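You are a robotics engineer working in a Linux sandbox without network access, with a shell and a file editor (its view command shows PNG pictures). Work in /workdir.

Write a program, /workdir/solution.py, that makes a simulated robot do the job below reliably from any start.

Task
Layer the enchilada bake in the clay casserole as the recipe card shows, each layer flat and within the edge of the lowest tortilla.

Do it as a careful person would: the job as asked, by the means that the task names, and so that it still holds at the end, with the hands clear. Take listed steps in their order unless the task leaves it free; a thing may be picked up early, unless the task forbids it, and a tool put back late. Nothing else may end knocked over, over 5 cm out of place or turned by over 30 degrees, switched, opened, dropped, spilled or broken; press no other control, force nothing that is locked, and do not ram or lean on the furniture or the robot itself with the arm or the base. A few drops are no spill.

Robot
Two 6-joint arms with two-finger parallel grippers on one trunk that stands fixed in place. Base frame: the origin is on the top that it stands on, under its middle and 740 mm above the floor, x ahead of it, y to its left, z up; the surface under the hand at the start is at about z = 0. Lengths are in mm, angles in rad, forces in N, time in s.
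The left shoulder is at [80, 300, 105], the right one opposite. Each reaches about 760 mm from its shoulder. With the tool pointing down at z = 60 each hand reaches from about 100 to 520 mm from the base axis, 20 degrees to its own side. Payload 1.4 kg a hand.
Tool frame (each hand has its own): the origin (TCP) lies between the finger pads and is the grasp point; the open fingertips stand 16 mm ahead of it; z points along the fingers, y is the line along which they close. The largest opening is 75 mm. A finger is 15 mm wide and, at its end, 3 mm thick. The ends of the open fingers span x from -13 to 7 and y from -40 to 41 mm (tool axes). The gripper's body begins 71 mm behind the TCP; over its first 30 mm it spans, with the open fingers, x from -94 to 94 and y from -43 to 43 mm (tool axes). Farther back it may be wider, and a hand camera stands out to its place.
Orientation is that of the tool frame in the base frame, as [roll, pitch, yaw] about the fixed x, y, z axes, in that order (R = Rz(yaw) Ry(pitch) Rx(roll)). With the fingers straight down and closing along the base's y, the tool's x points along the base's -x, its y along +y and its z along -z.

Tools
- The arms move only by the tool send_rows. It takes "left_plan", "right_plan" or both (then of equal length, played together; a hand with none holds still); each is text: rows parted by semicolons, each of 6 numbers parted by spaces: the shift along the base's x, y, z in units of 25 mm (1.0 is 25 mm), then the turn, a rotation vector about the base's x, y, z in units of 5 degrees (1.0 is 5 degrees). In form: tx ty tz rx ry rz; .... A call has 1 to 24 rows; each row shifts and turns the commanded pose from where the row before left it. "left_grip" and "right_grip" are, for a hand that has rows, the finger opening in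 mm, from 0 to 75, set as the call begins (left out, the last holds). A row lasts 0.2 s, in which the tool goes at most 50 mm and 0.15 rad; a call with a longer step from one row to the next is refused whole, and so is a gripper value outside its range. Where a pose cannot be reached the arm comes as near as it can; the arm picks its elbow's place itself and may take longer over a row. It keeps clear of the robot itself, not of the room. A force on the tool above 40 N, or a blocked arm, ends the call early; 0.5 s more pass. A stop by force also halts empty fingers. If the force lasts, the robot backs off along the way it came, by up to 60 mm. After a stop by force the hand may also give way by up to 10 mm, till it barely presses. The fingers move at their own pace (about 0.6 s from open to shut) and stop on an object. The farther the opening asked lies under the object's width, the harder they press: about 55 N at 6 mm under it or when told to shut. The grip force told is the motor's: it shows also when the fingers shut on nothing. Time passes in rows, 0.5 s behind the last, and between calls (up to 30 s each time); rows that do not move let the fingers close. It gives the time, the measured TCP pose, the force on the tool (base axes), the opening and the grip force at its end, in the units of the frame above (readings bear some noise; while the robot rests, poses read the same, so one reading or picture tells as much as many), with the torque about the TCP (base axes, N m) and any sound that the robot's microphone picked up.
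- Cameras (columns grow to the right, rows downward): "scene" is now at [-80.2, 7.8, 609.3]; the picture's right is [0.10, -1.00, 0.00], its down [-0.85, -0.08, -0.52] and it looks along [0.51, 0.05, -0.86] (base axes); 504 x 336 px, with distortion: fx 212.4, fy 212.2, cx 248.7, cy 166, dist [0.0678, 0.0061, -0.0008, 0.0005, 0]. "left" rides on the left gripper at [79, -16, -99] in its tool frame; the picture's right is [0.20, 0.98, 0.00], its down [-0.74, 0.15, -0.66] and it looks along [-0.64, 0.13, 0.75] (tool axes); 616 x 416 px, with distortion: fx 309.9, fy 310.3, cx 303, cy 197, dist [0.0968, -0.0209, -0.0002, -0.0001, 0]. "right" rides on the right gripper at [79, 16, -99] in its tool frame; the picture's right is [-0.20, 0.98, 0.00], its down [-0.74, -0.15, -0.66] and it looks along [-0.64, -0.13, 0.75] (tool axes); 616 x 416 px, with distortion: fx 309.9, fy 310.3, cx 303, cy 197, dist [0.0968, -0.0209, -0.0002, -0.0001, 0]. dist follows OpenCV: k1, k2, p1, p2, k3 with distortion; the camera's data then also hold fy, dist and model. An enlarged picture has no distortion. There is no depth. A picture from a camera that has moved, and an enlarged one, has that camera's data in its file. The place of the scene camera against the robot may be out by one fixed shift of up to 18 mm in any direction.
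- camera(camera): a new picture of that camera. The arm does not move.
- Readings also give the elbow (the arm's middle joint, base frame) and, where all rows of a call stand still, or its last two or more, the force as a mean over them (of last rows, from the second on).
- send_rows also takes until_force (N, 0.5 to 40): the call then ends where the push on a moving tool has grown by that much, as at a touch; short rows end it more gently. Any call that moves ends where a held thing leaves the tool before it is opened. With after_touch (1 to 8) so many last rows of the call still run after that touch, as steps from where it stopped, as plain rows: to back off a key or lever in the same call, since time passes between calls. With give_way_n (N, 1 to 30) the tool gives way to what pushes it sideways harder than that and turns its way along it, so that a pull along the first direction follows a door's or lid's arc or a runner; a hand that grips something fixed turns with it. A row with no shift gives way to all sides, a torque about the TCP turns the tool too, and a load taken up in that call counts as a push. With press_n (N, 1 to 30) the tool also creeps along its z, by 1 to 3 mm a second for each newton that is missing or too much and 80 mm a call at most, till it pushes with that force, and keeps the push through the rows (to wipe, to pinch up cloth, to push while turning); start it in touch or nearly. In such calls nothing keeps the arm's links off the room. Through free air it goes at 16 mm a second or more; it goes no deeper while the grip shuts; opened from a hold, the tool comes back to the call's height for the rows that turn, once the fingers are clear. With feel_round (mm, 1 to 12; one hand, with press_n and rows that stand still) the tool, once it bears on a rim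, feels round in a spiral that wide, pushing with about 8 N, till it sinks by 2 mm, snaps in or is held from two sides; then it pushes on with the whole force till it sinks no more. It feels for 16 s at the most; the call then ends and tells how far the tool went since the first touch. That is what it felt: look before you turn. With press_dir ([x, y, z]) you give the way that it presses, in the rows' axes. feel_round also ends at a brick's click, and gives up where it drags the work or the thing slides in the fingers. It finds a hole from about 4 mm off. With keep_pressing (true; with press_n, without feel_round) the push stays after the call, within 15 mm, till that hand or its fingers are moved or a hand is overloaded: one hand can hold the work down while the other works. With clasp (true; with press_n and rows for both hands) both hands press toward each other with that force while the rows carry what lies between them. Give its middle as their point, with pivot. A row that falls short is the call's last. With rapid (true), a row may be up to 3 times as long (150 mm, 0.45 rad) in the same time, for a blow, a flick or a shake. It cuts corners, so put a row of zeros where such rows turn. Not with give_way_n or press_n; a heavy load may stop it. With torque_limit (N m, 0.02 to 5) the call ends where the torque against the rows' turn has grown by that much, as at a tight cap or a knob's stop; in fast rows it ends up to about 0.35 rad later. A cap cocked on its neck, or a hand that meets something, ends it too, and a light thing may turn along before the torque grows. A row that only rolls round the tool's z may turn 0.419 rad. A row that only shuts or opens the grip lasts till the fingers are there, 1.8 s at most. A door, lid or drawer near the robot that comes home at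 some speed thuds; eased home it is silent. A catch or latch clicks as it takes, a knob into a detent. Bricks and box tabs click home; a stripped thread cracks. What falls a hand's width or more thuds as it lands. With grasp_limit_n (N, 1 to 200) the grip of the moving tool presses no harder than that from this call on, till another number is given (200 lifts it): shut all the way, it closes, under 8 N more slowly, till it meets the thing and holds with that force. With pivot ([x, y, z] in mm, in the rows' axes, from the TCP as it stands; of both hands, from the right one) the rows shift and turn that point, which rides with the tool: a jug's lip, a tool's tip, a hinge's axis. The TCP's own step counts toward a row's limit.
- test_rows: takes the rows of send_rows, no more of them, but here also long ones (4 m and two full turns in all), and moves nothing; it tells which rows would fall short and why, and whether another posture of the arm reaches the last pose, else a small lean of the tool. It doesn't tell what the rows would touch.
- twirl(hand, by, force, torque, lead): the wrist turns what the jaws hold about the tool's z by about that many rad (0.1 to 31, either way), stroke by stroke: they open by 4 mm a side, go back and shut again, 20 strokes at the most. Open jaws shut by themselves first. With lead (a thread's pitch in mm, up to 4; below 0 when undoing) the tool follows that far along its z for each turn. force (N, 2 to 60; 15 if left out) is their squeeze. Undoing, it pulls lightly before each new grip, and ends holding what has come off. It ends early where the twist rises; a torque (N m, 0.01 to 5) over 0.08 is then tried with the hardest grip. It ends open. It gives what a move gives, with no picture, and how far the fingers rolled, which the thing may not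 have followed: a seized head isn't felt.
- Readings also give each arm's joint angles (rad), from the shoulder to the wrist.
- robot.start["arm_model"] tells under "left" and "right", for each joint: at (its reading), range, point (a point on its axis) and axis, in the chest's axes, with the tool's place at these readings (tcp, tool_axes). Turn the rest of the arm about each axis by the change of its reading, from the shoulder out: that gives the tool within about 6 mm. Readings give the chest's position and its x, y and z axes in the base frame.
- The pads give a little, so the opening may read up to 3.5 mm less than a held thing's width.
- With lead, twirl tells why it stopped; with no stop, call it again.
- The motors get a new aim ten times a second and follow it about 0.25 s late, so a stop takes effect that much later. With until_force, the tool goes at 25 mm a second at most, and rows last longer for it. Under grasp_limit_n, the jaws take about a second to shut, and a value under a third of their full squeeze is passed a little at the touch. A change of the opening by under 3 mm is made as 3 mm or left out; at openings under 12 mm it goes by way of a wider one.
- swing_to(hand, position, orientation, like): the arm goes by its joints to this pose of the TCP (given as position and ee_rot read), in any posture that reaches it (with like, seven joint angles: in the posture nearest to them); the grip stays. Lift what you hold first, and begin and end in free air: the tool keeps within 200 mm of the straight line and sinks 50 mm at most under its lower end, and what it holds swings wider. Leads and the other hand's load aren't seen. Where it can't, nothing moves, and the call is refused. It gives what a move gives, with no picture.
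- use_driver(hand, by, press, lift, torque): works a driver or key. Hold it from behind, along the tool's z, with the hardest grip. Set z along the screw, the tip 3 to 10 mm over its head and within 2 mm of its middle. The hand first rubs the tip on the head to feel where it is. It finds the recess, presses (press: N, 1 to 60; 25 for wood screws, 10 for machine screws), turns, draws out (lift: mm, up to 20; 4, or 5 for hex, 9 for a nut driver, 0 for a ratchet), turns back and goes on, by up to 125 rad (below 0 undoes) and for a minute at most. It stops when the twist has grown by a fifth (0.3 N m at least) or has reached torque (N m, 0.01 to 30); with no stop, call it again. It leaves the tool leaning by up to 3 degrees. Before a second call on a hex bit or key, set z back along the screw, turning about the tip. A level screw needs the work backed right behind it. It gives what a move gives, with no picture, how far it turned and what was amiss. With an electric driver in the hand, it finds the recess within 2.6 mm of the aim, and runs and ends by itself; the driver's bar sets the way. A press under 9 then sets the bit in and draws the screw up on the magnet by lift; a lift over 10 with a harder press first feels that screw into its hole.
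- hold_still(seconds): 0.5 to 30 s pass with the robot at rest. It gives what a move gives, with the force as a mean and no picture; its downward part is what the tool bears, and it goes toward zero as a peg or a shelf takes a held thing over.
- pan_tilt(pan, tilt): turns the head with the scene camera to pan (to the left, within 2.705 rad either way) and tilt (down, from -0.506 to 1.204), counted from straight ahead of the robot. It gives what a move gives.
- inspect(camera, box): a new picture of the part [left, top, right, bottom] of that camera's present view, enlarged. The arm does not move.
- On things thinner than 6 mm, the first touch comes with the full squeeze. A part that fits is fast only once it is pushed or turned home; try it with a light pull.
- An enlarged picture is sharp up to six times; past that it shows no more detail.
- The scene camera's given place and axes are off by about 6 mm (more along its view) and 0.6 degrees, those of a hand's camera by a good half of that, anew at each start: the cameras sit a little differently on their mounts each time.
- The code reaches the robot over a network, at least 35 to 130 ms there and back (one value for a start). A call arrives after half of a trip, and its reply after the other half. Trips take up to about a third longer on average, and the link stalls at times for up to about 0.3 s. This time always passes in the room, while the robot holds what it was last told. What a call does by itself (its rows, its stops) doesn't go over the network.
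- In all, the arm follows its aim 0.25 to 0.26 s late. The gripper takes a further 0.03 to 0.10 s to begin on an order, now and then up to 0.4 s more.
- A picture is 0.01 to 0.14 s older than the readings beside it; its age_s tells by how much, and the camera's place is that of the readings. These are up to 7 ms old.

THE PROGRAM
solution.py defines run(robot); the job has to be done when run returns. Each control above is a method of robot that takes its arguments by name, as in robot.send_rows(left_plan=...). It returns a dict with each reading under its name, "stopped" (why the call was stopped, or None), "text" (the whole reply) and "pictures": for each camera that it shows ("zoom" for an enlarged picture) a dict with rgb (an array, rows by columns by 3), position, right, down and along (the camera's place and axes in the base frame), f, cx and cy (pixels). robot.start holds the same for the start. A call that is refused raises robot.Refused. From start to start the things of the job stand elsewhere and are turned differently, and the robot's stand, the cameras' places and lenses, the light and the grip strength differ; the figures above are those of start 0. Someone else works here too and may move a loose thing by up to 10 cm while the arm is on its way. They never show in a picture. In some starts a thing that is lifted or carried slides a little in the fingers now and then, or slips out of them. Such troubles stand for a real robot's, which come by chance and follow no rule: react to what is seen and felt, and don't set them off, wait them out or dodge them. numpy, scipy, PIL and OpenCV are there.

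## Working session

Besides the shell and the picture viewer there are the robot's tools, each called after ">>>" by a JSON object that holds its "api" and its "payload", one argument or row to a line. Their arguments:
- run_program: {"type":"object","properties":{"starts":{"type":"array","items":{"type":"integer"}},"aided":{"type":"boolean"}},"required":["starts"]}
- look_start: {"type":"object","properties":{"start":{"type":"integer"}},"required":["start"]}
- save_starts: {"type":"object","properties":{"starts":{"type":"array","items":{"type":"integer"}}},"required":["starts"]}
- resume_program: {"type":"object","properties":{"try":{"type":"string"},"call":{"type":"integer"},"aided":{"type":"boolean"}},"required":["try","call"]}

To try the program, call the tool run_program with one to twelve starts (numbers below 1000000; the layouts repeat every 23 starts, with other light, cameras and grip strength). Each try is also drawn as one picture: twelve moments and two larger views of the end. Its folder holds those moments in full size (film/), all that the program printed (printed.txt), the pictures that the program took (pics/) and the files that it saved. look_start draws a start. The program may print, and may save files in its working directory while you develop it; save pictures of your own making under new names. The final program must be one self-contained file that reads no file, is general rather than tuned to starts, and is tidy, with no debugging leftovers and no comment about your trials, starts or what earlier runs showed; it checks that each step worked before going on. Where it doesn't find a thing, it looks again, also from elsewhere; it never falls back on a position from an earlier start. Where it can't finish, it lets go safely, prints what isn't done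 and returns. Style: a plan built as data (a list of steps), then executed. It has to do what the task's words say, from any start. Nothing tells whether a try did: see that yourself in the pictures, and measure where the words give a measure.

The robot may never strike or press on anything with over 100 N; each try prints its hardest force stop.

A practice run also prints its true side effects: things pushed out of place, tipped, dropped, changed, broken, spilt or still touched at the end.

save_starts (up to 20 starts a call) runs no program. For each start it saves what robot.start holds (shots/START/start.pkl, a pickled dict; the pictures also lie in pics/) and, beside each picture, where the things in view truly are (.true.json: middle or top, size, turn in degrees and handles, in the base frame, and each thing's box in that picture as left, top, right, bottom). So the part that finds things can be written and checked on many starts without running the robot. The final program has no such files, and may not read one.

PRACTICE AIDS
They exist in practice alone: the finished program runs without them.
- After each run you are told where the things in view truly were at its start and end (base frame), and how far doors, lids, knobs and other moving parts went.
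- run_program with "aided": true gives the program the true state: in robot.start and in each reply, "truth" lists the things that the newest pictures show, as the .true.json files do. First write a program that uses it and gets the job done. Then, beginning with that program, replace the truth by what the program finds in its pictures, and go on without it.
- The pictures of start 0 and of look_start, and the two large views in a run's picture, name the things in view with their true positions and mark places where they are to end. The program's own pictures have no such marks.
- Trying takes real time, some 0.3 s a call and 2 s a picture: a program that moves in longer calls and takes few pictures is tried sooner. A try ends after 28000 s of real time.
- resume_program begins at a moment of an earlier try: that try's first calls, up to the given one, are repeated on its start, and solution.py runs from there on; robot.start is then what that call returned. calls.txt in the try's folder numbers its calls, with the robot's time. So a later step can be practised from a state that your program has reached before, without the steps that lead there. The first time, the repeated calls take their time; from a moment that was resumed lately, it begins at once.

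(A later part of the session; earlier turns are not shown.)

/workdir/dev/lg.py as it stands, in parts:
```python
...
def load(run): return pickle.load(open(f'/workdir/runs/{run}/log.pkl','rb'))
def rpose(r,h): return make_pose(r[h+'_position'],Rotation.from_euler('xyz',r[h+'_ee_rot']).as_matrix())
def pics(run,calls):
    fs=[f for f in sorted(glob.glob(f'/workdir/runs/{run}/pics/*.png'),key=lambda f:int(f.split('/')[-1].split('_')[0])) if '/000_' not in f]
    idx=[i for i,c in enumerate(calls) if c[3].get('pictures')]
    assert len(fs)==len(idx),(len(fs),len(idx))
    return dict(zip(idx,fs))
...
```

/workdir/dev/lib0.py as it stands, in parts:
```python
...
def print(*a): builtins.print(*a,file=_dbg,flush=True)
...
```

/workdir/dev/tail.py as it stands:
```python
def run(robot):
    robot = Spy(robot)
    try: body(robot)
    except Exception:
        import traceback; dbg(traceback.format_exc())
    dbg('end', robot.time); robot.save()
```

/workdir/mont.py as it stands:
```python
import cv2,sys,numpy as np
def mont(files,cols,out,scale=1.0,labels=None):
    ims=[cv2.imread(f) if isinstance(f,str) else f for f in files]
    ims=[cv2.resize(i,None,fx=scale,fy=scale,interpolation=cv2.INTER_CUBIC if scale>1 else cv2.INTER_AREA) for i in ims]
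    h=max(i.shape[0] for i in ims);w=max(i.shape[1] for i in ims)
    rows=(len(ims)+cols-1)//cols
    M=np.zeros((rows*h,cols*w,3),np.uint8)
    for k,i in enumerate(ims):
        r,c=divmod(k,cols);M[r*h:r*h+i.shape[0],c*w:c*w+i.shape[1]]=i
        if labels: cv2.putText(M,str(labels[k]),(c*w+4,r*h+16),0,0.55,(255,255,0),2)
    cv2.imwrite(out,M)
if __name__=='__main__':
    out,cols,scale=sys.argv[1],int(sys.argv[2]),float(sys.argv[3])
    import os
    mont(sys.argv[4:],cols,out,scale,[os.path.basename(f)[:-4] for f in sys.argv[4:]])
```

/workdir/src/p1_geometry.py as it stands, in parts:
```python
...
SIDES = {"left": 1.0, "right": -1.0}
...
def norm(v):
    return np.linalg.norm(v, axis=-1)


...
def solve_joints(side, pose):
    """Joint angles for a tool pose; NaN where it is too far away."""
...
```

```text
truly, at the start (base frame, mm): sauced tortilla middle [271.0, 275.0, 19.0], its own corners [[316.0, 224.0, 18.0], [323.0, 321.0, 19.0], [225.0, 328.0, 19.0], [219.0, 230.0, 19.0]], 100% lying open; sauced tortilla middle [282.0, 441.0, 19.0], its own corners [[348.0, 420.0, 19.0], [303.0, 506.0, 19.0], [216.0, 462.0, 19.0], [261.0, 375.0, 19.0]], 100% lying open; sauced tortilla middle [424.0, 348.0, 19.0], its own corners [[492.0, 364.0, 19.0], [409.0, 414.0, 19.0], [358.0, 333.0, 19.0], [440.0, 280.0, 19.0]], 100% lying open; cheese slice middle [278.0, -163.0, 19.0], its own corners [[314.0, -205.0, 19.0], [320.0, -127.0, 19.0], [241.0, -121.0, 19.0], [235.0, -200.0, 19.0]], 100% lying open; cheese slice middle [268.0, -295.0, 19.0], its own corners [[319.0, -318.0, 19.0], [292.0, -245.0, 19.0], [217.0, -271.0, 19.0], [244.0, -346.0, 19.0]], 100% lying open; cheese slice middle [259.0, -426.0, 19.0], its own corners [[316.0, -427.0, 19.0], [260.0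, -371.0, 19.0], [204.0, -425.0, 19.0], [258.0, -483.0, 19.0]], 100% lying open; mushroom slice middle [416.0, -196.0, 12.0], turned 31.0 degrees; mushroom slice middle [421.0, -133.0, 5.0], turned 75.0 degrees; mushroom slice middle [579.0, -499.0, 5.0], turned 47.0 degrees; onion slice middle [635.0, -268.0, 5.0], turned -114.0 degrees; onion slice middle [417.0, -419.0, 13.0], turned 112.0 degrees; onion slice middle [564.0, -304.0, 11.0], turned -142.0 degrees; jalapeno ring middle [494.0, -301.0, 13.0], turned -13.0 degrees; jalapeno ring middle [453.0, -500.0, 5.0], turned -6.0 degrees; clay casserole middle [343.0, 31.0, 22.0], turned -91.0 degrees; square slatted rack middle [350.0, 353.0, 9.0], turned -94.0 degrees
truly, at the end (base frame, mm): sauced tortilla middle [271.0, 275.0, 19.0], its own corners [[316.0, 224.0, 18.0], [323.0, 321.0, 19.0], [225.0, 328.0, 19.0], [219.0, 230.0, 19.0]], 100% lying open; sauced tortilla middle [282.0, 441.0, 19.0], its own corners [[348.0, 420.0, 19.0], [303.0, 506.0, 19.0], [216.0, 462.0, 19.0], [261.0, 375.0, 19.0]], 100% lying open; sauced tortilla middle [424.0, 348.0, 19.0], its own corners [[492.0, 364.0, 19.0], [409.0, 414.0, 19.0], [358.0, 333.0, 19.0], [440.0, 280.0, 19.0]], 100% lying open; cheese slice middle [278.0, -163.0, 19.0], its own corners [[314.0, -205.0, 19.0], [320.0, -127.0, 19.0], [241.0, -121.0, 19.0], [235.0, -200.0, 19.0]], 100% lying open; cheese slice middle [268.0, -295.0, 19.0], its own corners [[319.0, -318.0, 19.0], [292.0, -245.0, 19.0], [217.0, -271.0, 19.0], [244.0, -346.0, 19.0]], 100% lying open; cheese slice middle [259.0, -426.0, 19.0], its own corners [[316.0, -427.0, 19.0], [260.0, -371.0, 19.0], [204.0, -425.0, 19.0], [258.0, -483.0, 19.0]], 100% lying open; mushroom slice middle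 [416.0, -196.0, 12.0], turned 31.0 degrees; mushroom slice middle [421.0, -133.0, 5.0], turned 75.0 degrees; mushroom slice middle [579.0, -499.0, 5.0], turned 47.0 degrees; onion slice middle [635.0, -268.0, 5.0], turned -114.0 degrees; onion slice middle [417.0, -419.0, 13.0], turned 112.0 degrees; onion slice middle [564.0, -304.0, 11.0], turned -142.0 degrees; jalapeno ring middle [624.0, -424.0, 5.0], turned 122.0 degrees; jalapeno ring middle [494.0, -301.0, 13.0], turned -13.0 degrees; clay casserole middle [343.0, 31.0, 22.0], turned -91.0 degrees; filling board middle [471.0, -319.0, 4.0], turned -90.0 degrees

start 9: the program ran to its end; ended at 131 s after 86 calls; force stops 0; side effects: none; picture: runs/013_start9/film.png
truly, at the start (base frame, mm): sauced tortilla middle [276.0, 382.0, 19.0], its own corners [[326.0, 334.0, 18.0], [324.0, 431.0, 19.0], [226.0, 430.0, 19.0], [228.0, 332.0, 19.0]], 100% lying open; sauced tortilla middle [273.0, 548.0, 19.0], its own corners [[339.0, 533.0, 19.0], [288.0, 614.0, 19.0], [205.0, 563.0, 19.0], [257.0, 480.0, 19.0]], 100% lying open; sauced tortilla middle [422.0, 468.0, 19.0], its own corners [[489.0, 490.0, 19.0], [401.0, 533.0, 19.0], [358.0, 447.0, 19.0], [444.0, 401.0, 19.0]], 100% lying open; cheese slice middle [293.0, -78.0, 19.0], its own corners [[333.0, -117.0, 19.0], [331.0, -38.0, 19.0], [252.0, -39.0, 19.0], [254.0, -119.0, 19.0]], 100% lying open; cheese slice middle [295.0, -210.0, 19.0], its own corners [[348.0, -229.0, 19.0], [314.0, -158.0, 19.0], [242.0, -191.0, 19.0], [276.0, -264.0, 19.0]], 100% lying open; cheese slice middle [298.0, -342.0, 19.0], its own corners [[354.0, -338.0, 19.0], [294.0, -287.0, 19.0], [243.0, -346.0, 19.0], [302.0, -399.0, 19.0]], 100%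 lying open; mushroom slice middle [694.0, -117.0, 5.0], turned 120.0 degrees; mushroom slice middle [491.0, -308.0, 13.0], turned 123.0 degrees; mushroom slice middle [526.0, -138.0, 13.0], turned 141.0 degrees; onion slice middle [481.0, -400.0, 5.0], turned -124.0 degrees; onion slice middle [468.0, 43.0, 5.0], turned 27.0 degrees; onion slice middle [629.0, -289.0, 5.0], turned 53.0 degrees; jalapeno ring middle [422.0, -425.0, 5.0], turned -76.0 degrees; jalapeno ring middle [446.0, -42.0, 5.0], turned 36.0 degrees; jalapeno ring middle [530.0, -208.0, 13.0], turned 36.0 degrees; clay casserole middle [310.0, 129.0, 22.0], turned -92.0 degrees
truly, at the end (base frame, mm): sauced tortilla middle [276.0, 382.0, 19.0], its own corners [[326.0, 334.0, 18.0], [324.0, 431.0, 19.0], [226.0, 430.0, 19.0], [228.0, 332.0, 19.0]], 100% lying open; sauced tortilla middle [273.0, 548.0, 19.0], its own corners [[339.0, 533.0, 19.0], [288.0, 614.0, 19.0], [205.0, 563.0, 19.0], [257.0, 480.0, 19.0]], 100% lying open; sauced tortilla middle [422.0, 468.0, 19.0], its own corners [[489.0, 490.0, 19.0], [401.0, 533.0, 19.0], [358.0, 447.0, 19.0], [444.0, 401.0, 19.0]], 100% lying open; cheese slice middle [293.0, -78.0, 19.0], its own corners [[333.0, -117.0, 19.0], [331.0, -38.0, 19.0], [252.0, -39.0, 19.0], [254.0, -119.0, 19.0]], 100% lying open; cheese slice middle [295.0, -210.0, 19.0], its own corners [[348.0, -229.0, 19.0], [314.0, -158.0, 19.0], [242.0, -191.0, 19.0], [276.0, -264.0, 19.0]], 100% lying open; cheese slice middle [298.0, -342.0, 19.0], its own corners [[354.0, -338.0, 19.0], [294.0, -287.0, 19.0], [243.0, -346.0, 19.0], [302.0, -399.0, 19.0]], 100% lying open; mushroom slice middle [694.0, -117.0, 5.0], turned 120.0 degrees; mushroom slice middle [491.0, -308.0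, 13.0], turned 123.0 degrees; mushroom slice middle [526.0, -138.0, 13.0], turned 141.0 degrees; onion slice middle [481.0, -400.0, 5.0], turned -124.0 degrees; onion slice middle [468.0, 43.0, 5.0], turned 27.0 degrees; onion slice middle [629.0, -289.0, 5.0], turned 53.0 degrees; jalapeno ring middle [422.0, -425.0, 5.0], turned -76.0 degrees; jalapeno ring middle [446.0, -42.0, 5.0], turned 36.0 degrees; jalapeno ring middle [530.0, -208.0, 13.0], turned 36.0 degrees; clay casserole middle [310.0, 129.0, 22.0], turned -92.0 degrees
  r = _umath_linalg.det(a, signature=signature)

start 10: the program ran to its end; ended at 182 s after 117 calls; force stops 0; side effects: none; picture: runs/013_start10/film.png
truly, at the start (base frame, mm): sauced tortilla middle [223.0, 244.0, 19.0], its own corners [[276.0, 199.0, 18.0], [268.0, 296.0, 19.0], [171.0, 289.0, 19.0], [179.0, 191.0, 19.0]], 100% lying open; sauced tortilla middle [210.0, 409.0, 19.0], its own corners [[278.0, 398.0, 19.0], [221.0, 476.0, 19.0], [141.0, 420.0, 19.0], [199.0, 340.0, 19.0]], 100% lying open; sauced tortilla middle [364.0, 339.0, 19.0], its own corners [[429.0, 364.0, 19.0], [339.0, 402.0, 19.0], [301.0, 313.0, 19.0], [390.0, 274.0, 19.0]], 100% lying open; cheese slice middle [221.0, -192.0, 19.0], its own corners [[257.0, -235.0, 19.0], [263.0, -156.0, 19.0], [184.0, -149.0, 19.0], [178.0, -229.0, 19.0]], 100% lying open; cheese slice middle [210.0, -324.0, 19.0], its own corners [[260.0, -348.0, 19.0], [234.0, -274.0, 19.0], [159.0, -299.0, 19.0], [185.0, -375.0, 19.0]], 100% lying open; cheese slice middle [199.0, -455.0, 19.0], its own corners [[256.0, -457.0, 19.0], [201.0, -400.0, 19.0], [144.0, -454.0, 19.0], [198.0, -512.0, 19.0]], 100% lying open; mushroom slice middle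 [460.0, 33.0, 5.0], turned -78.0 degrees; mushroom slice middle [433.0, -246.0, 13.0], turned -25.0 degrees; mushroom slice middle [646.0, -469.0, 5.0], turned 59.0 degrees; onion slice middle [487.0, -177.0, 5.0], turned -114.0 degrees; onion slice middle [558.0, -387.0, 13.0], turned -61.0 degrees; onion slice middle [604.0, -317.0, 5.0], turned 140.0 degrees; jalapeno ring middle [464.0, -31.0, 5.0], turned -62.0 degrees; jalapeno ring middle [434.0, -502.0, 5.0], turned 90.0 degrees; clay casserole middle [300.0, 29.0, 22.0], turned -92.0 degrees; square slatted rack middle [290.0, 332.0, 9.0], turned -85.0 degrees
truly, at the end (base frame, mm): sauced tortilla middle [223.0, 244.0, 19.0], its own corners [[276.0, 199.0, 18.0], [268.0, 296.0, 19.0], [171.0, 289.0, 19.0], [179.0, 191.0, 19.0]], 100% lying open; sauced tortilla middle [210.0, 409.0, 19.0], its own corners [[278.0, 398.0, 19.0], [221.0, 476.0, 19.0], [141.0, 420.0, 19.0], [199.0, 340.0, 19.0]], 100% lying open; sauced tortilla middle [364.0, 339.0, 19.0], its own corners [[429.0, 364.0, 19.0], [339.0, 402.0, 19.0], [301.0, 313.0, 19.0], [390.0, 274.0, 19.0]], 100% lying open; cheese slice middle [221.0, -192.0, 19.0], its own corners [[257.0, -235.0, 19.0], [263.0, -156.0, 19.0], [184.0, -149.0, 19.0], [178.0, -229.0, 19.0]], 100% lying open; cheese slice middle [210.0, -324.0, 19.0], its own corners [[260.0, -348.0, 19.0], [234.0, -274.0, 19.0], [159.0, -299.0, 19.0], [185.0, -375.0, 19.0]], 100% lying open; cheese slice middle [199.0, -455.0, 19.0], its own corners [[256.0, -457.0, 19.0], [201.0, -400.0, 19.0], [144.0, -454.0, 19.0], [198.0, -512.0, 19.0]], 100% lying open; mushroom slice middle [460.0, 33.0, 5.0], turned -78.0 degrees; mushroom slice middle [433.0, -246.0, 13.0], turned -25.0 degrees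; onion slice middle [487.0, -177.0, 5.0], turned -114.0 degrees; onion slice middle [604.0, -317.0, 5.0], turned 140.0 degrees; jalapeno ring middle [464.0, -31.0, 5.0], turned -62.0 degrees; jalapeno ring middle [434.0, -135.0, 5.0], turned -100.0 degrees; clay casserole middle [300.0, 29.0, 22.0], turned -92.0 degrees; filling board middle [471.0, -319.0, 4.0], turned -90.0 degrees; square slatted rack middle [290.0, 332.0, 9.0], turned -85.0 degrees; recipe card middle [636.0, 44.0, 133.0], turned -90.0 degrees

start 12: the program ran to its end; ended at 193 s after 118 calls; force stops 0; side effects: none; picture: runs/013_start12/film.png
truly, at the start (base frame, mm): sauced tortilla middle [296.0, 286.0, 19.0], its own corners [[344.0, 237.0, 18.0], [346.0, 334.0, 19.0], [249.0, 337.0, 19.0], [246.0, 239.0, 19.0]], 100% lying open; sauced tortilla middle [300.0, 452.0, 19.0], its own corners [[367.0, 434.0, 19.0], [319.0, 518.0, 19.0], [234.0, 471.0, 19.0], [282.0, 385.0, 19.0]], 100% lying open; sauced tortilla middle [446.0, 366.0, 19.0], its own corners [[514.0, 384.0, 19.0], [428.0, 431.0, 19.0], [381.0, 347.0, 19.0], [465.0, 298.0, 19.0]], 100% lying open; cheese slice middle [266.0, -189.0, 19.0], its own corners [[308.0, -226.0, 19.0], [303.0, -147.0, 19.0], [224.0, -152.0, 19.0], [229.0, -232.0, 19.0]], 100% lying open; cheese slice middle [275.0, -321.0, 19.0], its own corners [[329.0, -337.0, 19.0], [292.0, -268.0, 19.0], [221.0, -305.0, 19.0], [259.0, -375.0, 19.0]], 100% lying open; cheese slice middle [284.0, -453.0, 19.0], its own corners [[341.0, -446.0, 19.0], [278.0, -398.0, 19.0], [230.0, -459.0, 19.0], [291.0, -509.0, 19.0]], 100% lying open; mushroom slice middle [602.0, -250.0, 5.0], turned -134.0 degrees; mushroom slice middle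 [505.0, -528.0, 5.0], turned 131.0 degrees; mushroom slice middle [407.0, -513.0, 5.0], turned -78.0 degrees; onion slice middle [475.0, -99.0, 5.0], turned 175.0 degrees; onion slice middle [387.0, -188.0, 10.0], turned -88.0 degrees; onion slice middle [433.0, -411.0, 13.0], turned 174.0 degrees; jalapeno ring middle [453.0, 82.0, 5.0], turned -26.0 degrees; jalapeno ring middle [477.0, -253.0, 13.0], turned -107.0 degrees; jalapeno ring middle [649.0, -344.0, 5.0], turned 61.0 degrees; clay casserole middle [302.0, 25.0, 22.0], turned -90.0 degrees
truly, at the end (base frame, mm): sauced tortilla middle [296.0, 286.0, 19.0], its own corners [[344.0, 237.0, 18.0], [346.0, 334.0, 19.0], [249.0, 337.0, 19.0], [246.0, 239.0, 19.0]], 100% lying open; sauced tortilla middle [300.0, 452.0, 19.0], its own corners [[367.0, 434.0, 19.0], [319.0, 518.0, 19.0], [234.0, 471.0, 19.0], [282.0, 385.0, 19.0]], 100% lying open; sauced tortilla middle [446.0, 366.0, 19.0], its own corners [[514.0, 384.0, 19.0], [428.0, 431.0, 19.0], [381.0, 347.0, 19.0], [465.0, 298.0, 19.0]], 100% lying open; cheese slice middle [266.0, -189.0, 19.0], its own corners [[308.0, -226.0, 19.0], [303.0, -147.0, 19.0], [224.0, -152.0, 19.0], [229.0, -232.0, 19.0]], 100% lying open; cheese slice middle [275.0, -321.0, 19.0], its own corners [[329.0, -337.0, 19.0], [292.0, -268.0, 19.0], [221.0, -305.0, 19.0], [259.0, -375.0, 19.0]], 100% lying open; cheese slice middle [284.0, -453.0, 19.0], its own corners [[341.0, -446.0, 19.0], [278.0, -398.0, 19.0], [230.0, -459.0, 19.0], [291.0, -509.0, 19.0]], 100% lying open; mushroom slice middle [608.0, -342.0, 5.0], turned -140.0 degrees; mushroom slice middle [505.0, -528.0, 5.0], turned 131.0 degrees; mushroom slice middle [407.0, -513.0, 5.0], turned -78.0 degrees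; onion slice middle [387.0, -188.0, 10.0], turned -88.0 degrees; onion slice middle [433.0, -411.0, 13.0], turned 174.0 degrees; jalapeno ring middle [453.0, 82.0, 5.0], turned -26.0 degrees; jalapeno ring middle [477.0, -253.0, 13.0], turned -107.0 degrees; jalapeno ring middle [649.0, -344.0, 5.0], turned 61.0 degrees; clay casserole middle [302.0, 25.0, 22.0], turned -90.0 degrees; filling board middle [471.0, -319.0, 4.0], turned -90.0 degrees

start 15: the program ran to its end; ended at 187 s after 114 calls; force stops 0; side effects: none; picture: runs/013_start15/film.png
truly, at the start (base frame, mm): sauced tortilla middle [291.0, 350.0, 19.0], its own corners [[344.0, 307.0, 18.0], [333.0, 404.0, 19.0], [236.0, 393.0, 19.0], [248.0, 296.0, 19.0]], 100% lying open; sauced tortilla middle [271.0, 515.0, 19.0], its own corners [[339.0, 506.0, 19.0], [280.0, 582.0, 19.0], [203.0, 524.0, 19.0], [262.0, 446.0, 19.0]], 100% lying open; sauced tortilla middle [428.0, 449.0, 19.0], its own corners [[492.0, 478.0, 19.0], [401.0, 512.0, 19.0], [366.0, 422.0, 19.0], [456.0, 385.0, 19.0]], 100% lying open; cheese slice middle [273.0, -87.0, 19.0], its own corners [[310.0, -129.0, 19.0], [315.0, -50.0, 19.0], [236.0, -45.0, 19.0], [231.0, -125.0, 19.0]], 100% lying open; cheese slice middle [266.0, -219.0, 19.0], its own corners [[317.0, -242.0, 19.0], [289.0, -169.0, 19.0], [215.0, -196.0, 19.0], [243.0, -271.0, 19.0]], 100% lying open; cheese slice middle [259.0, -351.0, 19.0], its own corners [[315.0, -351.0, 19.0], [259.0, -296.0, 19.0], [203.0, -351.0, 19.0], [258.0, -408.0, 19.0]], 100% lying open; mushroom slice middle [478.0, 160.0, 5.0], turned -42.0 degrees; mushroom slice middle [474.0, -118.0, 10.0], turned -20.0 degrees; mushroom slice middle [678.0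, -298.0, 5.0], turned 70.0 degrees; onion slice middle [439.0, -330.0, 13.0], turned 7.0 degrees; onion slice middle [633.0, -234.0, 5.0], turned 89.0 degrees; onion slice middle [450.0, -384.0, 9.0], turned 123.0 degrees; jalapeno ring middle [437.0, -212.0, 13.0], turned 97.0 degrees; jalapeno ring middle [541.0, -277.0, 13.0], turned 12.0 degrees; clay casserole middle [325.0, 127.0, 22.0], turned -93.0 degrees; filling board middle [471.0, -247.0, 4.0], turned -89.0 degrees
truly, at the end (base frame, mm): sauced tortilla middle [291.0, 350.0, 19.0], its own corners [[344.0, 307.0, 18.0], [333.0, 404.0, 19.0], [236.0, 393.0, 19.0], [248.0, 296.0, 19.0]], 100% lying open; sauced tortilla middle [271.0, 515.0, 19.0], its own corners [[339.0, 506.0, 19.0], [280.0, 582.0, 19.0], [203.0, 524.0, 19.0], [262.0, 446.0, 19.0]], 100% lying open; sauced tortilla middle [428.0, 449.0, 19.0], its own corners [[492.0, 478.0, 19.0], [401.0, 512.0, 19.0], [366.0, 422.0, 19.0], [456.0, 385.0, 19.0]], 100% lying open; cheese slice middle [273.0, -87.0, 19.0], its own corners [[310.0, -129.0, 19.0], [315.0, -50.0, 19.0], [236.0, -45.0, 19.0], [231.0, -125.0, 19.0]], 100% lying open; cheese slice middle [266.0, -219.0, 19.0], its own corners [[317.0, -242.0, 19.0], [289.0, -169.0, 19.0], [215.0, -196.0, 19.0], [243.0, -271.0, 19.0]], 100% lying open; cheese slice middle [259.0, -351.0, 19.0], its own corners [[315.0, -351.0, 19.0], [259.0, -296.0, 19.0], [203.0, -351.0, 19.0], [258.0, -408.0, 19.0]], 100% lying open; mushroom slice middle [478.0, 160.0, 5.0], turned -42.0 degrees; mushroom slice middle [474.0, -118.0, 10.0], turned -20.0 degrees; mushroom slice middle [678.0, -298.0, 5.0], turned 70.0 degrees; onion slice middle [633.0, -234.0, 5.0], turned 89.0 degrees; jalapeno ring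 middle [437.0, -212.0, 13.0], turned 97.0 degrees; jalapeno ring middle [418.0, -48.0, 5.0], turned 51.0 degrees; clay casserole middle [325.0, 127.0, 22.0], turned -93.0 degrees; filling board middle [471.0, -247.0, 4.0], turned -89.0 degrees; square slatted rack middle [354.0, 441.0, 9.0], turned -83.0 degrees; long slatted rack middle [266.0, -219.0, 9.0], turned -93.0 degrees

start 17: the program ran to its end; ended at 171 s after 113 calls; force stops 0; side effects: none; picture: runs/013_start17/film.png
truly, at the start (base frame, mm): sauced tortilla middle [262.0, 373.0, 19.0], its own corners [[316.0, 331.0, 18.0], [305.0, 427.0, 19.0], [208.0, 416.0, 19.0], [220.0, 319.0, 19.0]], 100% lying open; sauced tortilla middle [243.0, 538.0, 19.0], its own corners [[311.0, 529.0, 19.0], [252.0, 606.0, 19.0], [174.0, 547.0, 19.0], [234.0, 469.0, 19.0]], 100% lying open; sauced tortilla middle [400.0, 473.0, 19.0], its own corners [[464.0, 501.0, 19.0], [372.0, 535.0, 19.0], [337.0, 446.0, 19.0], [428.0, 409.0, 19.0]], 100% lying open; cheese slice middle [241.0, -110.0, 19.0], its own corners [[281.0, -148.0, 19.0], [280.0, -69.0, 19.0], [200.0, -71.0, 19.0], [202.0, -151.0, 19.0]], 100% lying open; cheese slice middle [244.0, -242.0, 19.0], its own corners [[297.0, -260.0, 19.0], [263.0, -190.0, 19.0], [191.0, -223.0, 19.0], [225.0, -295.0, 19.0]], 100% lying open; cheese slice middle [248.0, -374.0, 19.0], its own corners [[304.0, -369.0, 19.0], [243.0, -319.0, 19.0], [192.0, -378.0, 19.0], [252.0, -430.0, 19.0]], 100% lying open; mushroom slice middle [413.0, -97.0, 13.0], turned -73.0 degrees; mushroom slice middle [480.0, 51.0, 5.0], turned -179.0 degrees; mushroom slice middle [616.0, -194.0, 5.0], turned -161.0 degrees; onion slice middle [445.0, -316.0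, 13.0], turned -109.0 degrees; onion slice middle [536.0, -207.0, 13.0], turned -42.0 degrees; onion slice middle [399.0, -297.0, 13.0], turned 80.0 degrees; jalapeno ring middle [497.0, -90.0, 10.0], turned -64.0 degrees; jalapeno ring middle [678.0, -330.0, 5.0], turned 63.0 degrees; jalapeno ring middle [523.0, -393.0, 5.0], turned 110.0 degrees; clay casserole middle [261.0, 132.0, 22.0], turned -98.0 degrees
truly, at the end (base frame, mm): sauced tortilla middle [262.0, 373.0, 19.0], its own corners [[316.0, 331.0, 18.0], [305.0, 427.0, 19.0], [208.0, 416.0, 19.0], [220.0, 319.0, 19.0]], 100% lying open; sauced tortilla middle [243.0, 538.0, 19.0], its own corners [[311.0, 529.0, 19.0], [252.0, 606.0, 19.0], [174.0, 547.0, 19.0], [234.0, 469.0, 19.0]], 100% lying open; sauced tortilla middle [400.0, 473.0, 19.0], its own corners [[464.0, 501.0, 19.0], [372.0, 535.0, 19.0], [337.0, 446.0, 19.0], [428.0, 409.0, 19.0]], 100% lying open; cheese slice middle [241.0, -110.0, 19.0], its own corners [[281.0, -148.0, 19.0], [280.0, -69.0, 19.0], [200.0, -71.0, 19.0], [202.0, -151.0, 19.0]], 100% lying open; cheese slice middle [244.0, -242.0, 19.0], its own corners [[297.0, -260.0, 19.0], [263.0, -190.0, 19.0], [191.0, -223.0, 19.0], [225.0, -295.0, 19.0]], 100% lying open; cheese slice middle [248.0, -374.0, 19.0], its own corners [[304.0, -369.0, 19.0], [243.0, -319.0, 19.0], [192.0, -378.0, 19.0], [252.0, -430.0, 19.0]], 100% lying open; mushroom slice middle [480.0, 51.0, 5.0], turned -179.0 degrees; mushroom slice middle [616.0, -194.0, 5.0], turned -161.0 degrees; onion slice middle [536.0, -207.0, 13.0], turned -42.0 degrees; jalapeno ring middle [523.0, -393.0, 5.0], turned 110.0 degrees; clay casserole middle [261.0, 132.0, 22.0], turned -98.0 degrees; filling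 board middle [471.0, -219.0, 4.0], turned -90.0 degrees; square slatted rack middle [326.0, 464.0, 9.0], turned -83.0 degrees; long slatted rack middle [244.0, -242.0, 9.0], turned -89.0 degrees
```

```bash
cd /workdir; for s in 0 1 2 3 6 7 8 9 10 12 15 17; do echo "== $s"; grep -v "fit" runs/013_start$s/dbg.txt | grep -v "^left\|^right\|^ *[-0-9]" | cut -c1-160; done; ls runs/013_start0/pics | wc -l
```

```text
== 0
end 178.9
== 1
end 184.7
== 2
end 183.9
== 3
the right camera can't get a view
end 183.6
== 6
end 170.6
== 7
Traceback (most recent call last):
  File "solution.py", line 999, in run
    try: body(robot)
         ~~~~^^^^^^^
  File "solution.py", line 995, in body
  File "solution.py", line 948, in go
    arm.swing(route(arm, room, arm.model.joints(pose) if pose.ndim == 2 else pose, opening, load), pace, **kw)
    ~~~~~~~~~^^^^^^^^^^^^^^^^^^^^^^^^^^^^^^^^^^^^^^^^^^^^^^^^^^^^^^^^^^^^^^^^^^^^^^^^^^^^^^^^^^^^^^^^^^^^^^^^^
  File "solution.py", line 582, in swing
    self.follow(np.concatenate([self.joint_path(a, b, pace) for a, b in zip(stations, stations[1:])]), **options)
                                ~~~~~~~~~~~~~~~^^^^^^^^^^^^
  File "solution.py", line 575, in joint_path
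    turn = sum(norm(pose_step(a, b)[1]) for a, b in zip(fine, fine[1:]))
  File "solution.py", line 575, in <genexpr>
    turn = sum(norm(pose_step(a, b)[1]) for a, b in zip(fine, fine[1:]))
                    ~~~~~~~~~^^^^^^
  File "solution.py", line 485, in pose_step
    turn = Rotation.from_matrix(b[:3, :3] @ a[:3, :3].T).as_rotvec()
           ~~~~~~~~~~~~~~~~~~~~^^^^^^^^^^^^^^^^^^^^^^^^^
  File "scipy/spatial/transform/_rotation.pyx", line 1159, in scipy.spatial.transform._rotation.Rotation.from_matrix
numpy.linalg.LinAlgError: SVD did not converge

end 158.8
== 8
end 172.1
== 9
Traceback (most recent call last):
  File "solution.py", line 999, in run
    try: body(robot)
         ~~~~^^^^^^^
  File "solution.py", line 995, in body
  File "solution.py", line 948, in go
    arm.swing(route(arm, room, arm.model.joints(pose) if pose.ndim == 2 else pose, opening, load), pace, **kw)
    ~~~~~~~~~^^^^^^^^^^^^^^^^^^^^^^^^^^^^^^^^^^^^^^^^^^^^^^^^^^^^^^^^^^^^^^^^^^^^^^^^^^^^^^^^^^^^^^^^^^^^^^^^^
  File "solution.py", line 582, in swing
    self.follow(np.concatenate([self.joint_path(a, b, pace) for a, b in zip(stations, stations[1:])]), **options)
                                ~~~~~~~~~~~~~~~^^^^^^^^^^^^
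  File "solution.py", line 575, in joint_path
    turn = sum(norm(pose_step(a, b)[1]) for a, b in zip(fine, fine[1:]))
  File "solution.py", line 575, in <genexpr>
    turn = sum(norm(pose_step(a, b)[1]) for a, b in zip(fine, fine[1:]))
                    ~~~~~~~~~^^^^^^
  File "solution.py", line 485, in pose_step
    turn = Rotation.from_matrix(b[:3, :3] @ a[:3, :3].T).as_rotvec()
           ~~~~~~~~~~~~~~~~~~~~^^^^^^^^^^^^^^^^^^^^^^^^^
  File "scipy/spatial/transform/_rotation.pyx", line 1159, in scipy.spatial.transform._rotation.Rotation.from_matrix
numpy.linalg.LinAlgError: SVD did not converge

end 131.3
== 10
end 182.3
== 12
end 193.2
== 15
end 186.9
== 17
end 171.1
76
```

```bash
cd /workdir && cat > dev/ds.py <<'E'
import sys; sys.path.insert(0,'/workdir/dev')
from lg import *
import json
def all_things(st,calls):
    T=list(st['truth'])
    for c in calls:
        for t in c[3].get('truth') or []:
            if not any(o['name']==t['name'] and norm(np.array(o['centre'])-t['centre'])<8 for o in T): T.append(t)
    return T
def shots_of(run):
    st,calls=load(run); P=pics(run,calls); out=[]; last={h:st for h in SIDES}
    for i,(name,kw,tag,r) in enumerate(calls):
        if name=='send_rows':
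            for h in SIDES: last[h]=r
        if i in P and name=='camera' and kw['camera'] in SIDES:
            h=kw['camera']; out.append(dict(h=h,tag=tag,file=P[i],q=solve_joints(SIDES[h],rpose(last[h],h)),w=last[h][h+'_gripper_width'],i=i))
    return st,calls,out
E
python3 - <<'E'
import sys; sys.path.insert(0,'/workdir/dev')
from ds import *
import subprocess
for s in (0,3):
    st,calls,S=shots_of(f'013_start{s}')
    print([(x['tag'],x['h'][0]) for x in S])
    f=[x['file'] for x in S if x['tag']=='survey']
    subprocess.run(['python3','mont.py',f'tmp/sv{s}.png','3','0.8',*f,f'runs/013_start{s}/pics/000_scene.png'])
E
ls runs/013_start0/pics | head -8
```

```text
[('survey', 'l'), ('survey', 'l'), ('survey', 'l'), ('survey', 'l'), ('survey', 'l'), ('survey', 'r'), ('survey', 'r'), ('survey', 'r'), ('survey', 'r'), ('survey', 'r'), ('tort', 'l'), ('tort', 'l'), ('tort', 'l'), ('tort', 'l'), ('tort', 'l'), ('tort', 'l'), ('chee', 'r'), ('chee', 'r'), ('chee', 'r'), ('chee', 'r'), ('chee', 'r'), ('chee', 'r'), ('scan', 'r'), ('scan', 'r'), ('scan', 'r'), ('close', 'r'), ('pre', 'r'), ('close', 'r'), ('pre', 'r'), ('close', 'r'), ('pre', 'r'), ('close', 'r'), ('pre', 'r'), ('close', 'r'), ('pre', 'r')]
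[('survey', 'l'), ('survey', 'l'), ('survey', 'l'), ('survey', 'l'), ('survey', 'l'), ('survey', 'r'), ('survey', 'r'), ('survey', 'r'), ('survey', 'r'), ('survey', 'r'), ('tort', 'l'), ('tort', 'l'), ('tort', 'l'), ('tort', 'l'), ('tort', 'l'), ('tort', 'l'), ('chee', 'r'), ('chee', 'r'), ('chee', 'r'), ('chee', 'r'), ('chee', 'r'), ('chee', 'r'), ('scan', 'r'), ('scan', 'r'), ('scan', 'r'), ('close', 'r'), ('pre', 'r'), ('close', 'r'), ('pre', 'r'), ('close', 'r'), ('pre', 'r'), ('close', 'r'), ('pre', 'r'), ('close', 'r'), ('pre', 'r')]
000_left.json
000_left.png
000_right.json
000_right.png
000_scene.json
000_scene.png
003_left.json
003_left.png
```

View /workdir/tmp/sv0.png

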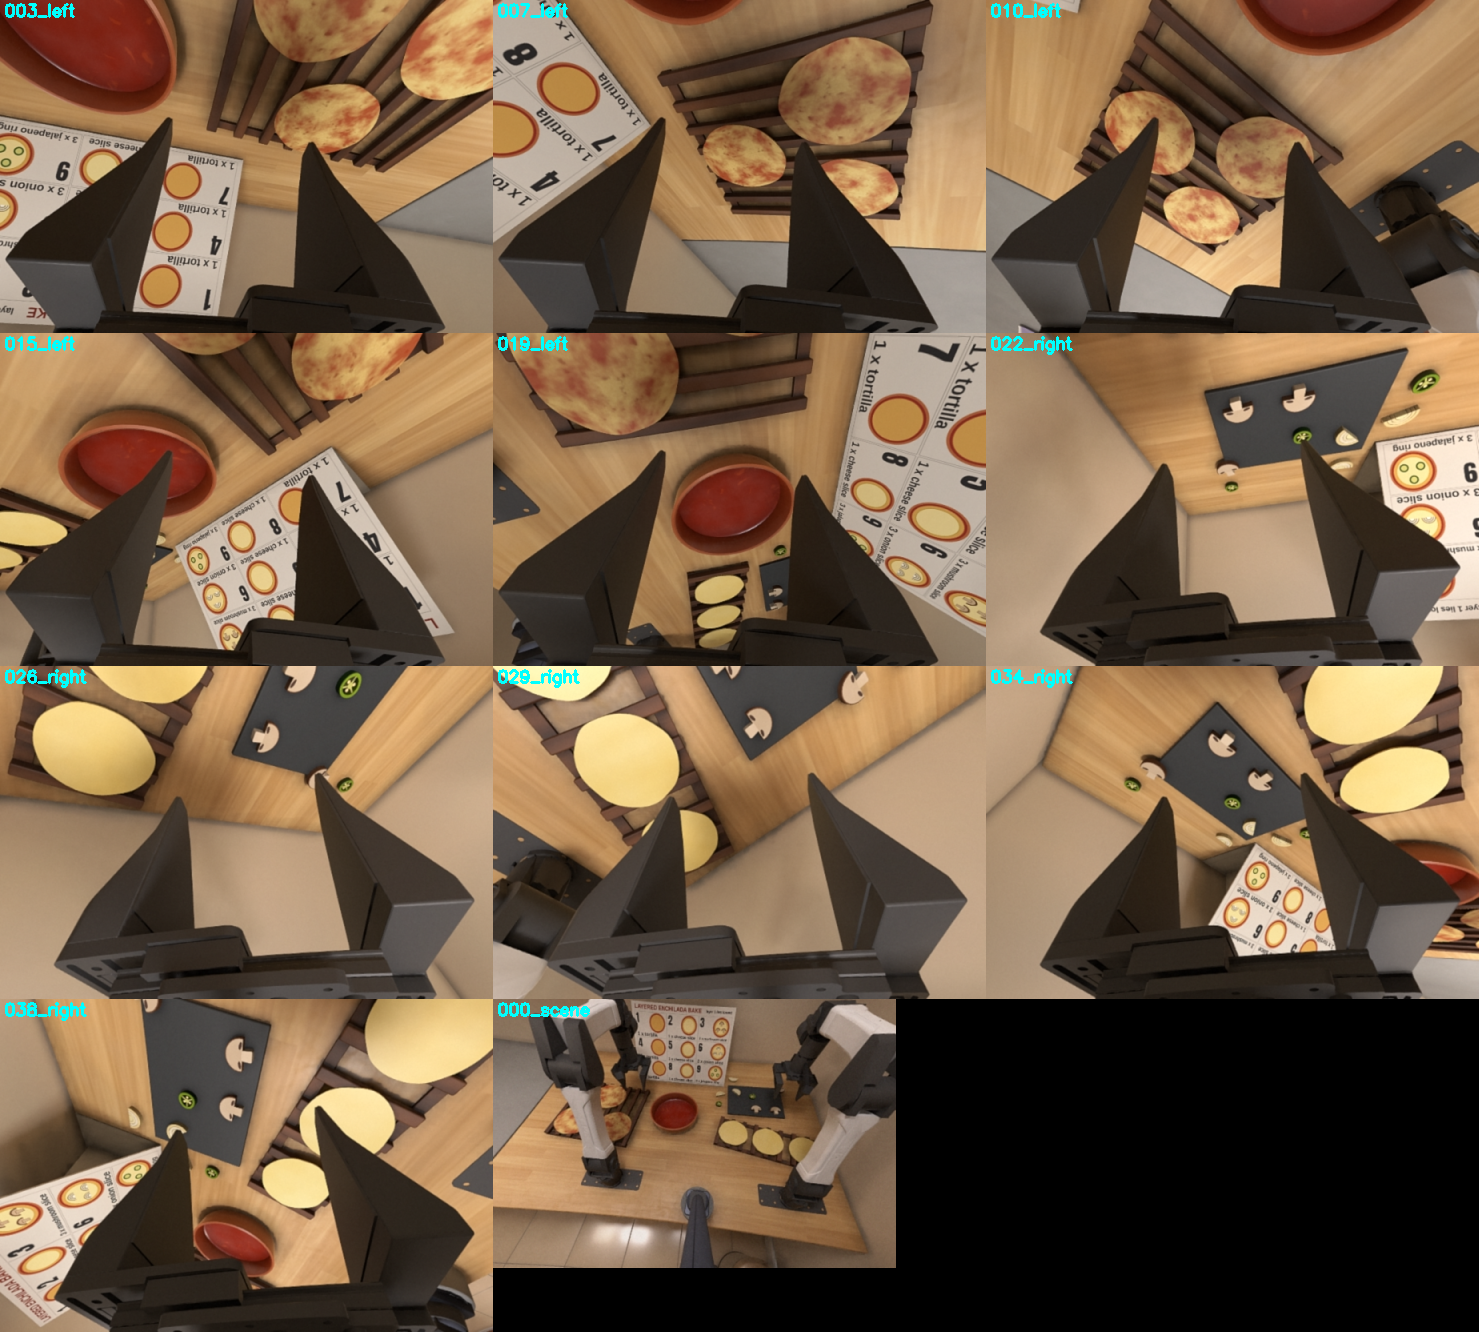

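```bash
cd /workdir && python3 - <<'E'
import sys; sys.path.insert(0,'/workdir/dev')
from ds import *
import subprocess
st,calls,S=shots_of('013_start8')
f=[x['file'] for x in S if x['tag'] in('tort','chee')][::2]+[x['file'] for x in S if x['tag'] in('scan','close','pre')][:10]
subprocess.run(['python3','mont.py','tmp/a.png','4','0.7',*f])
E
```

```text
(no output)
```

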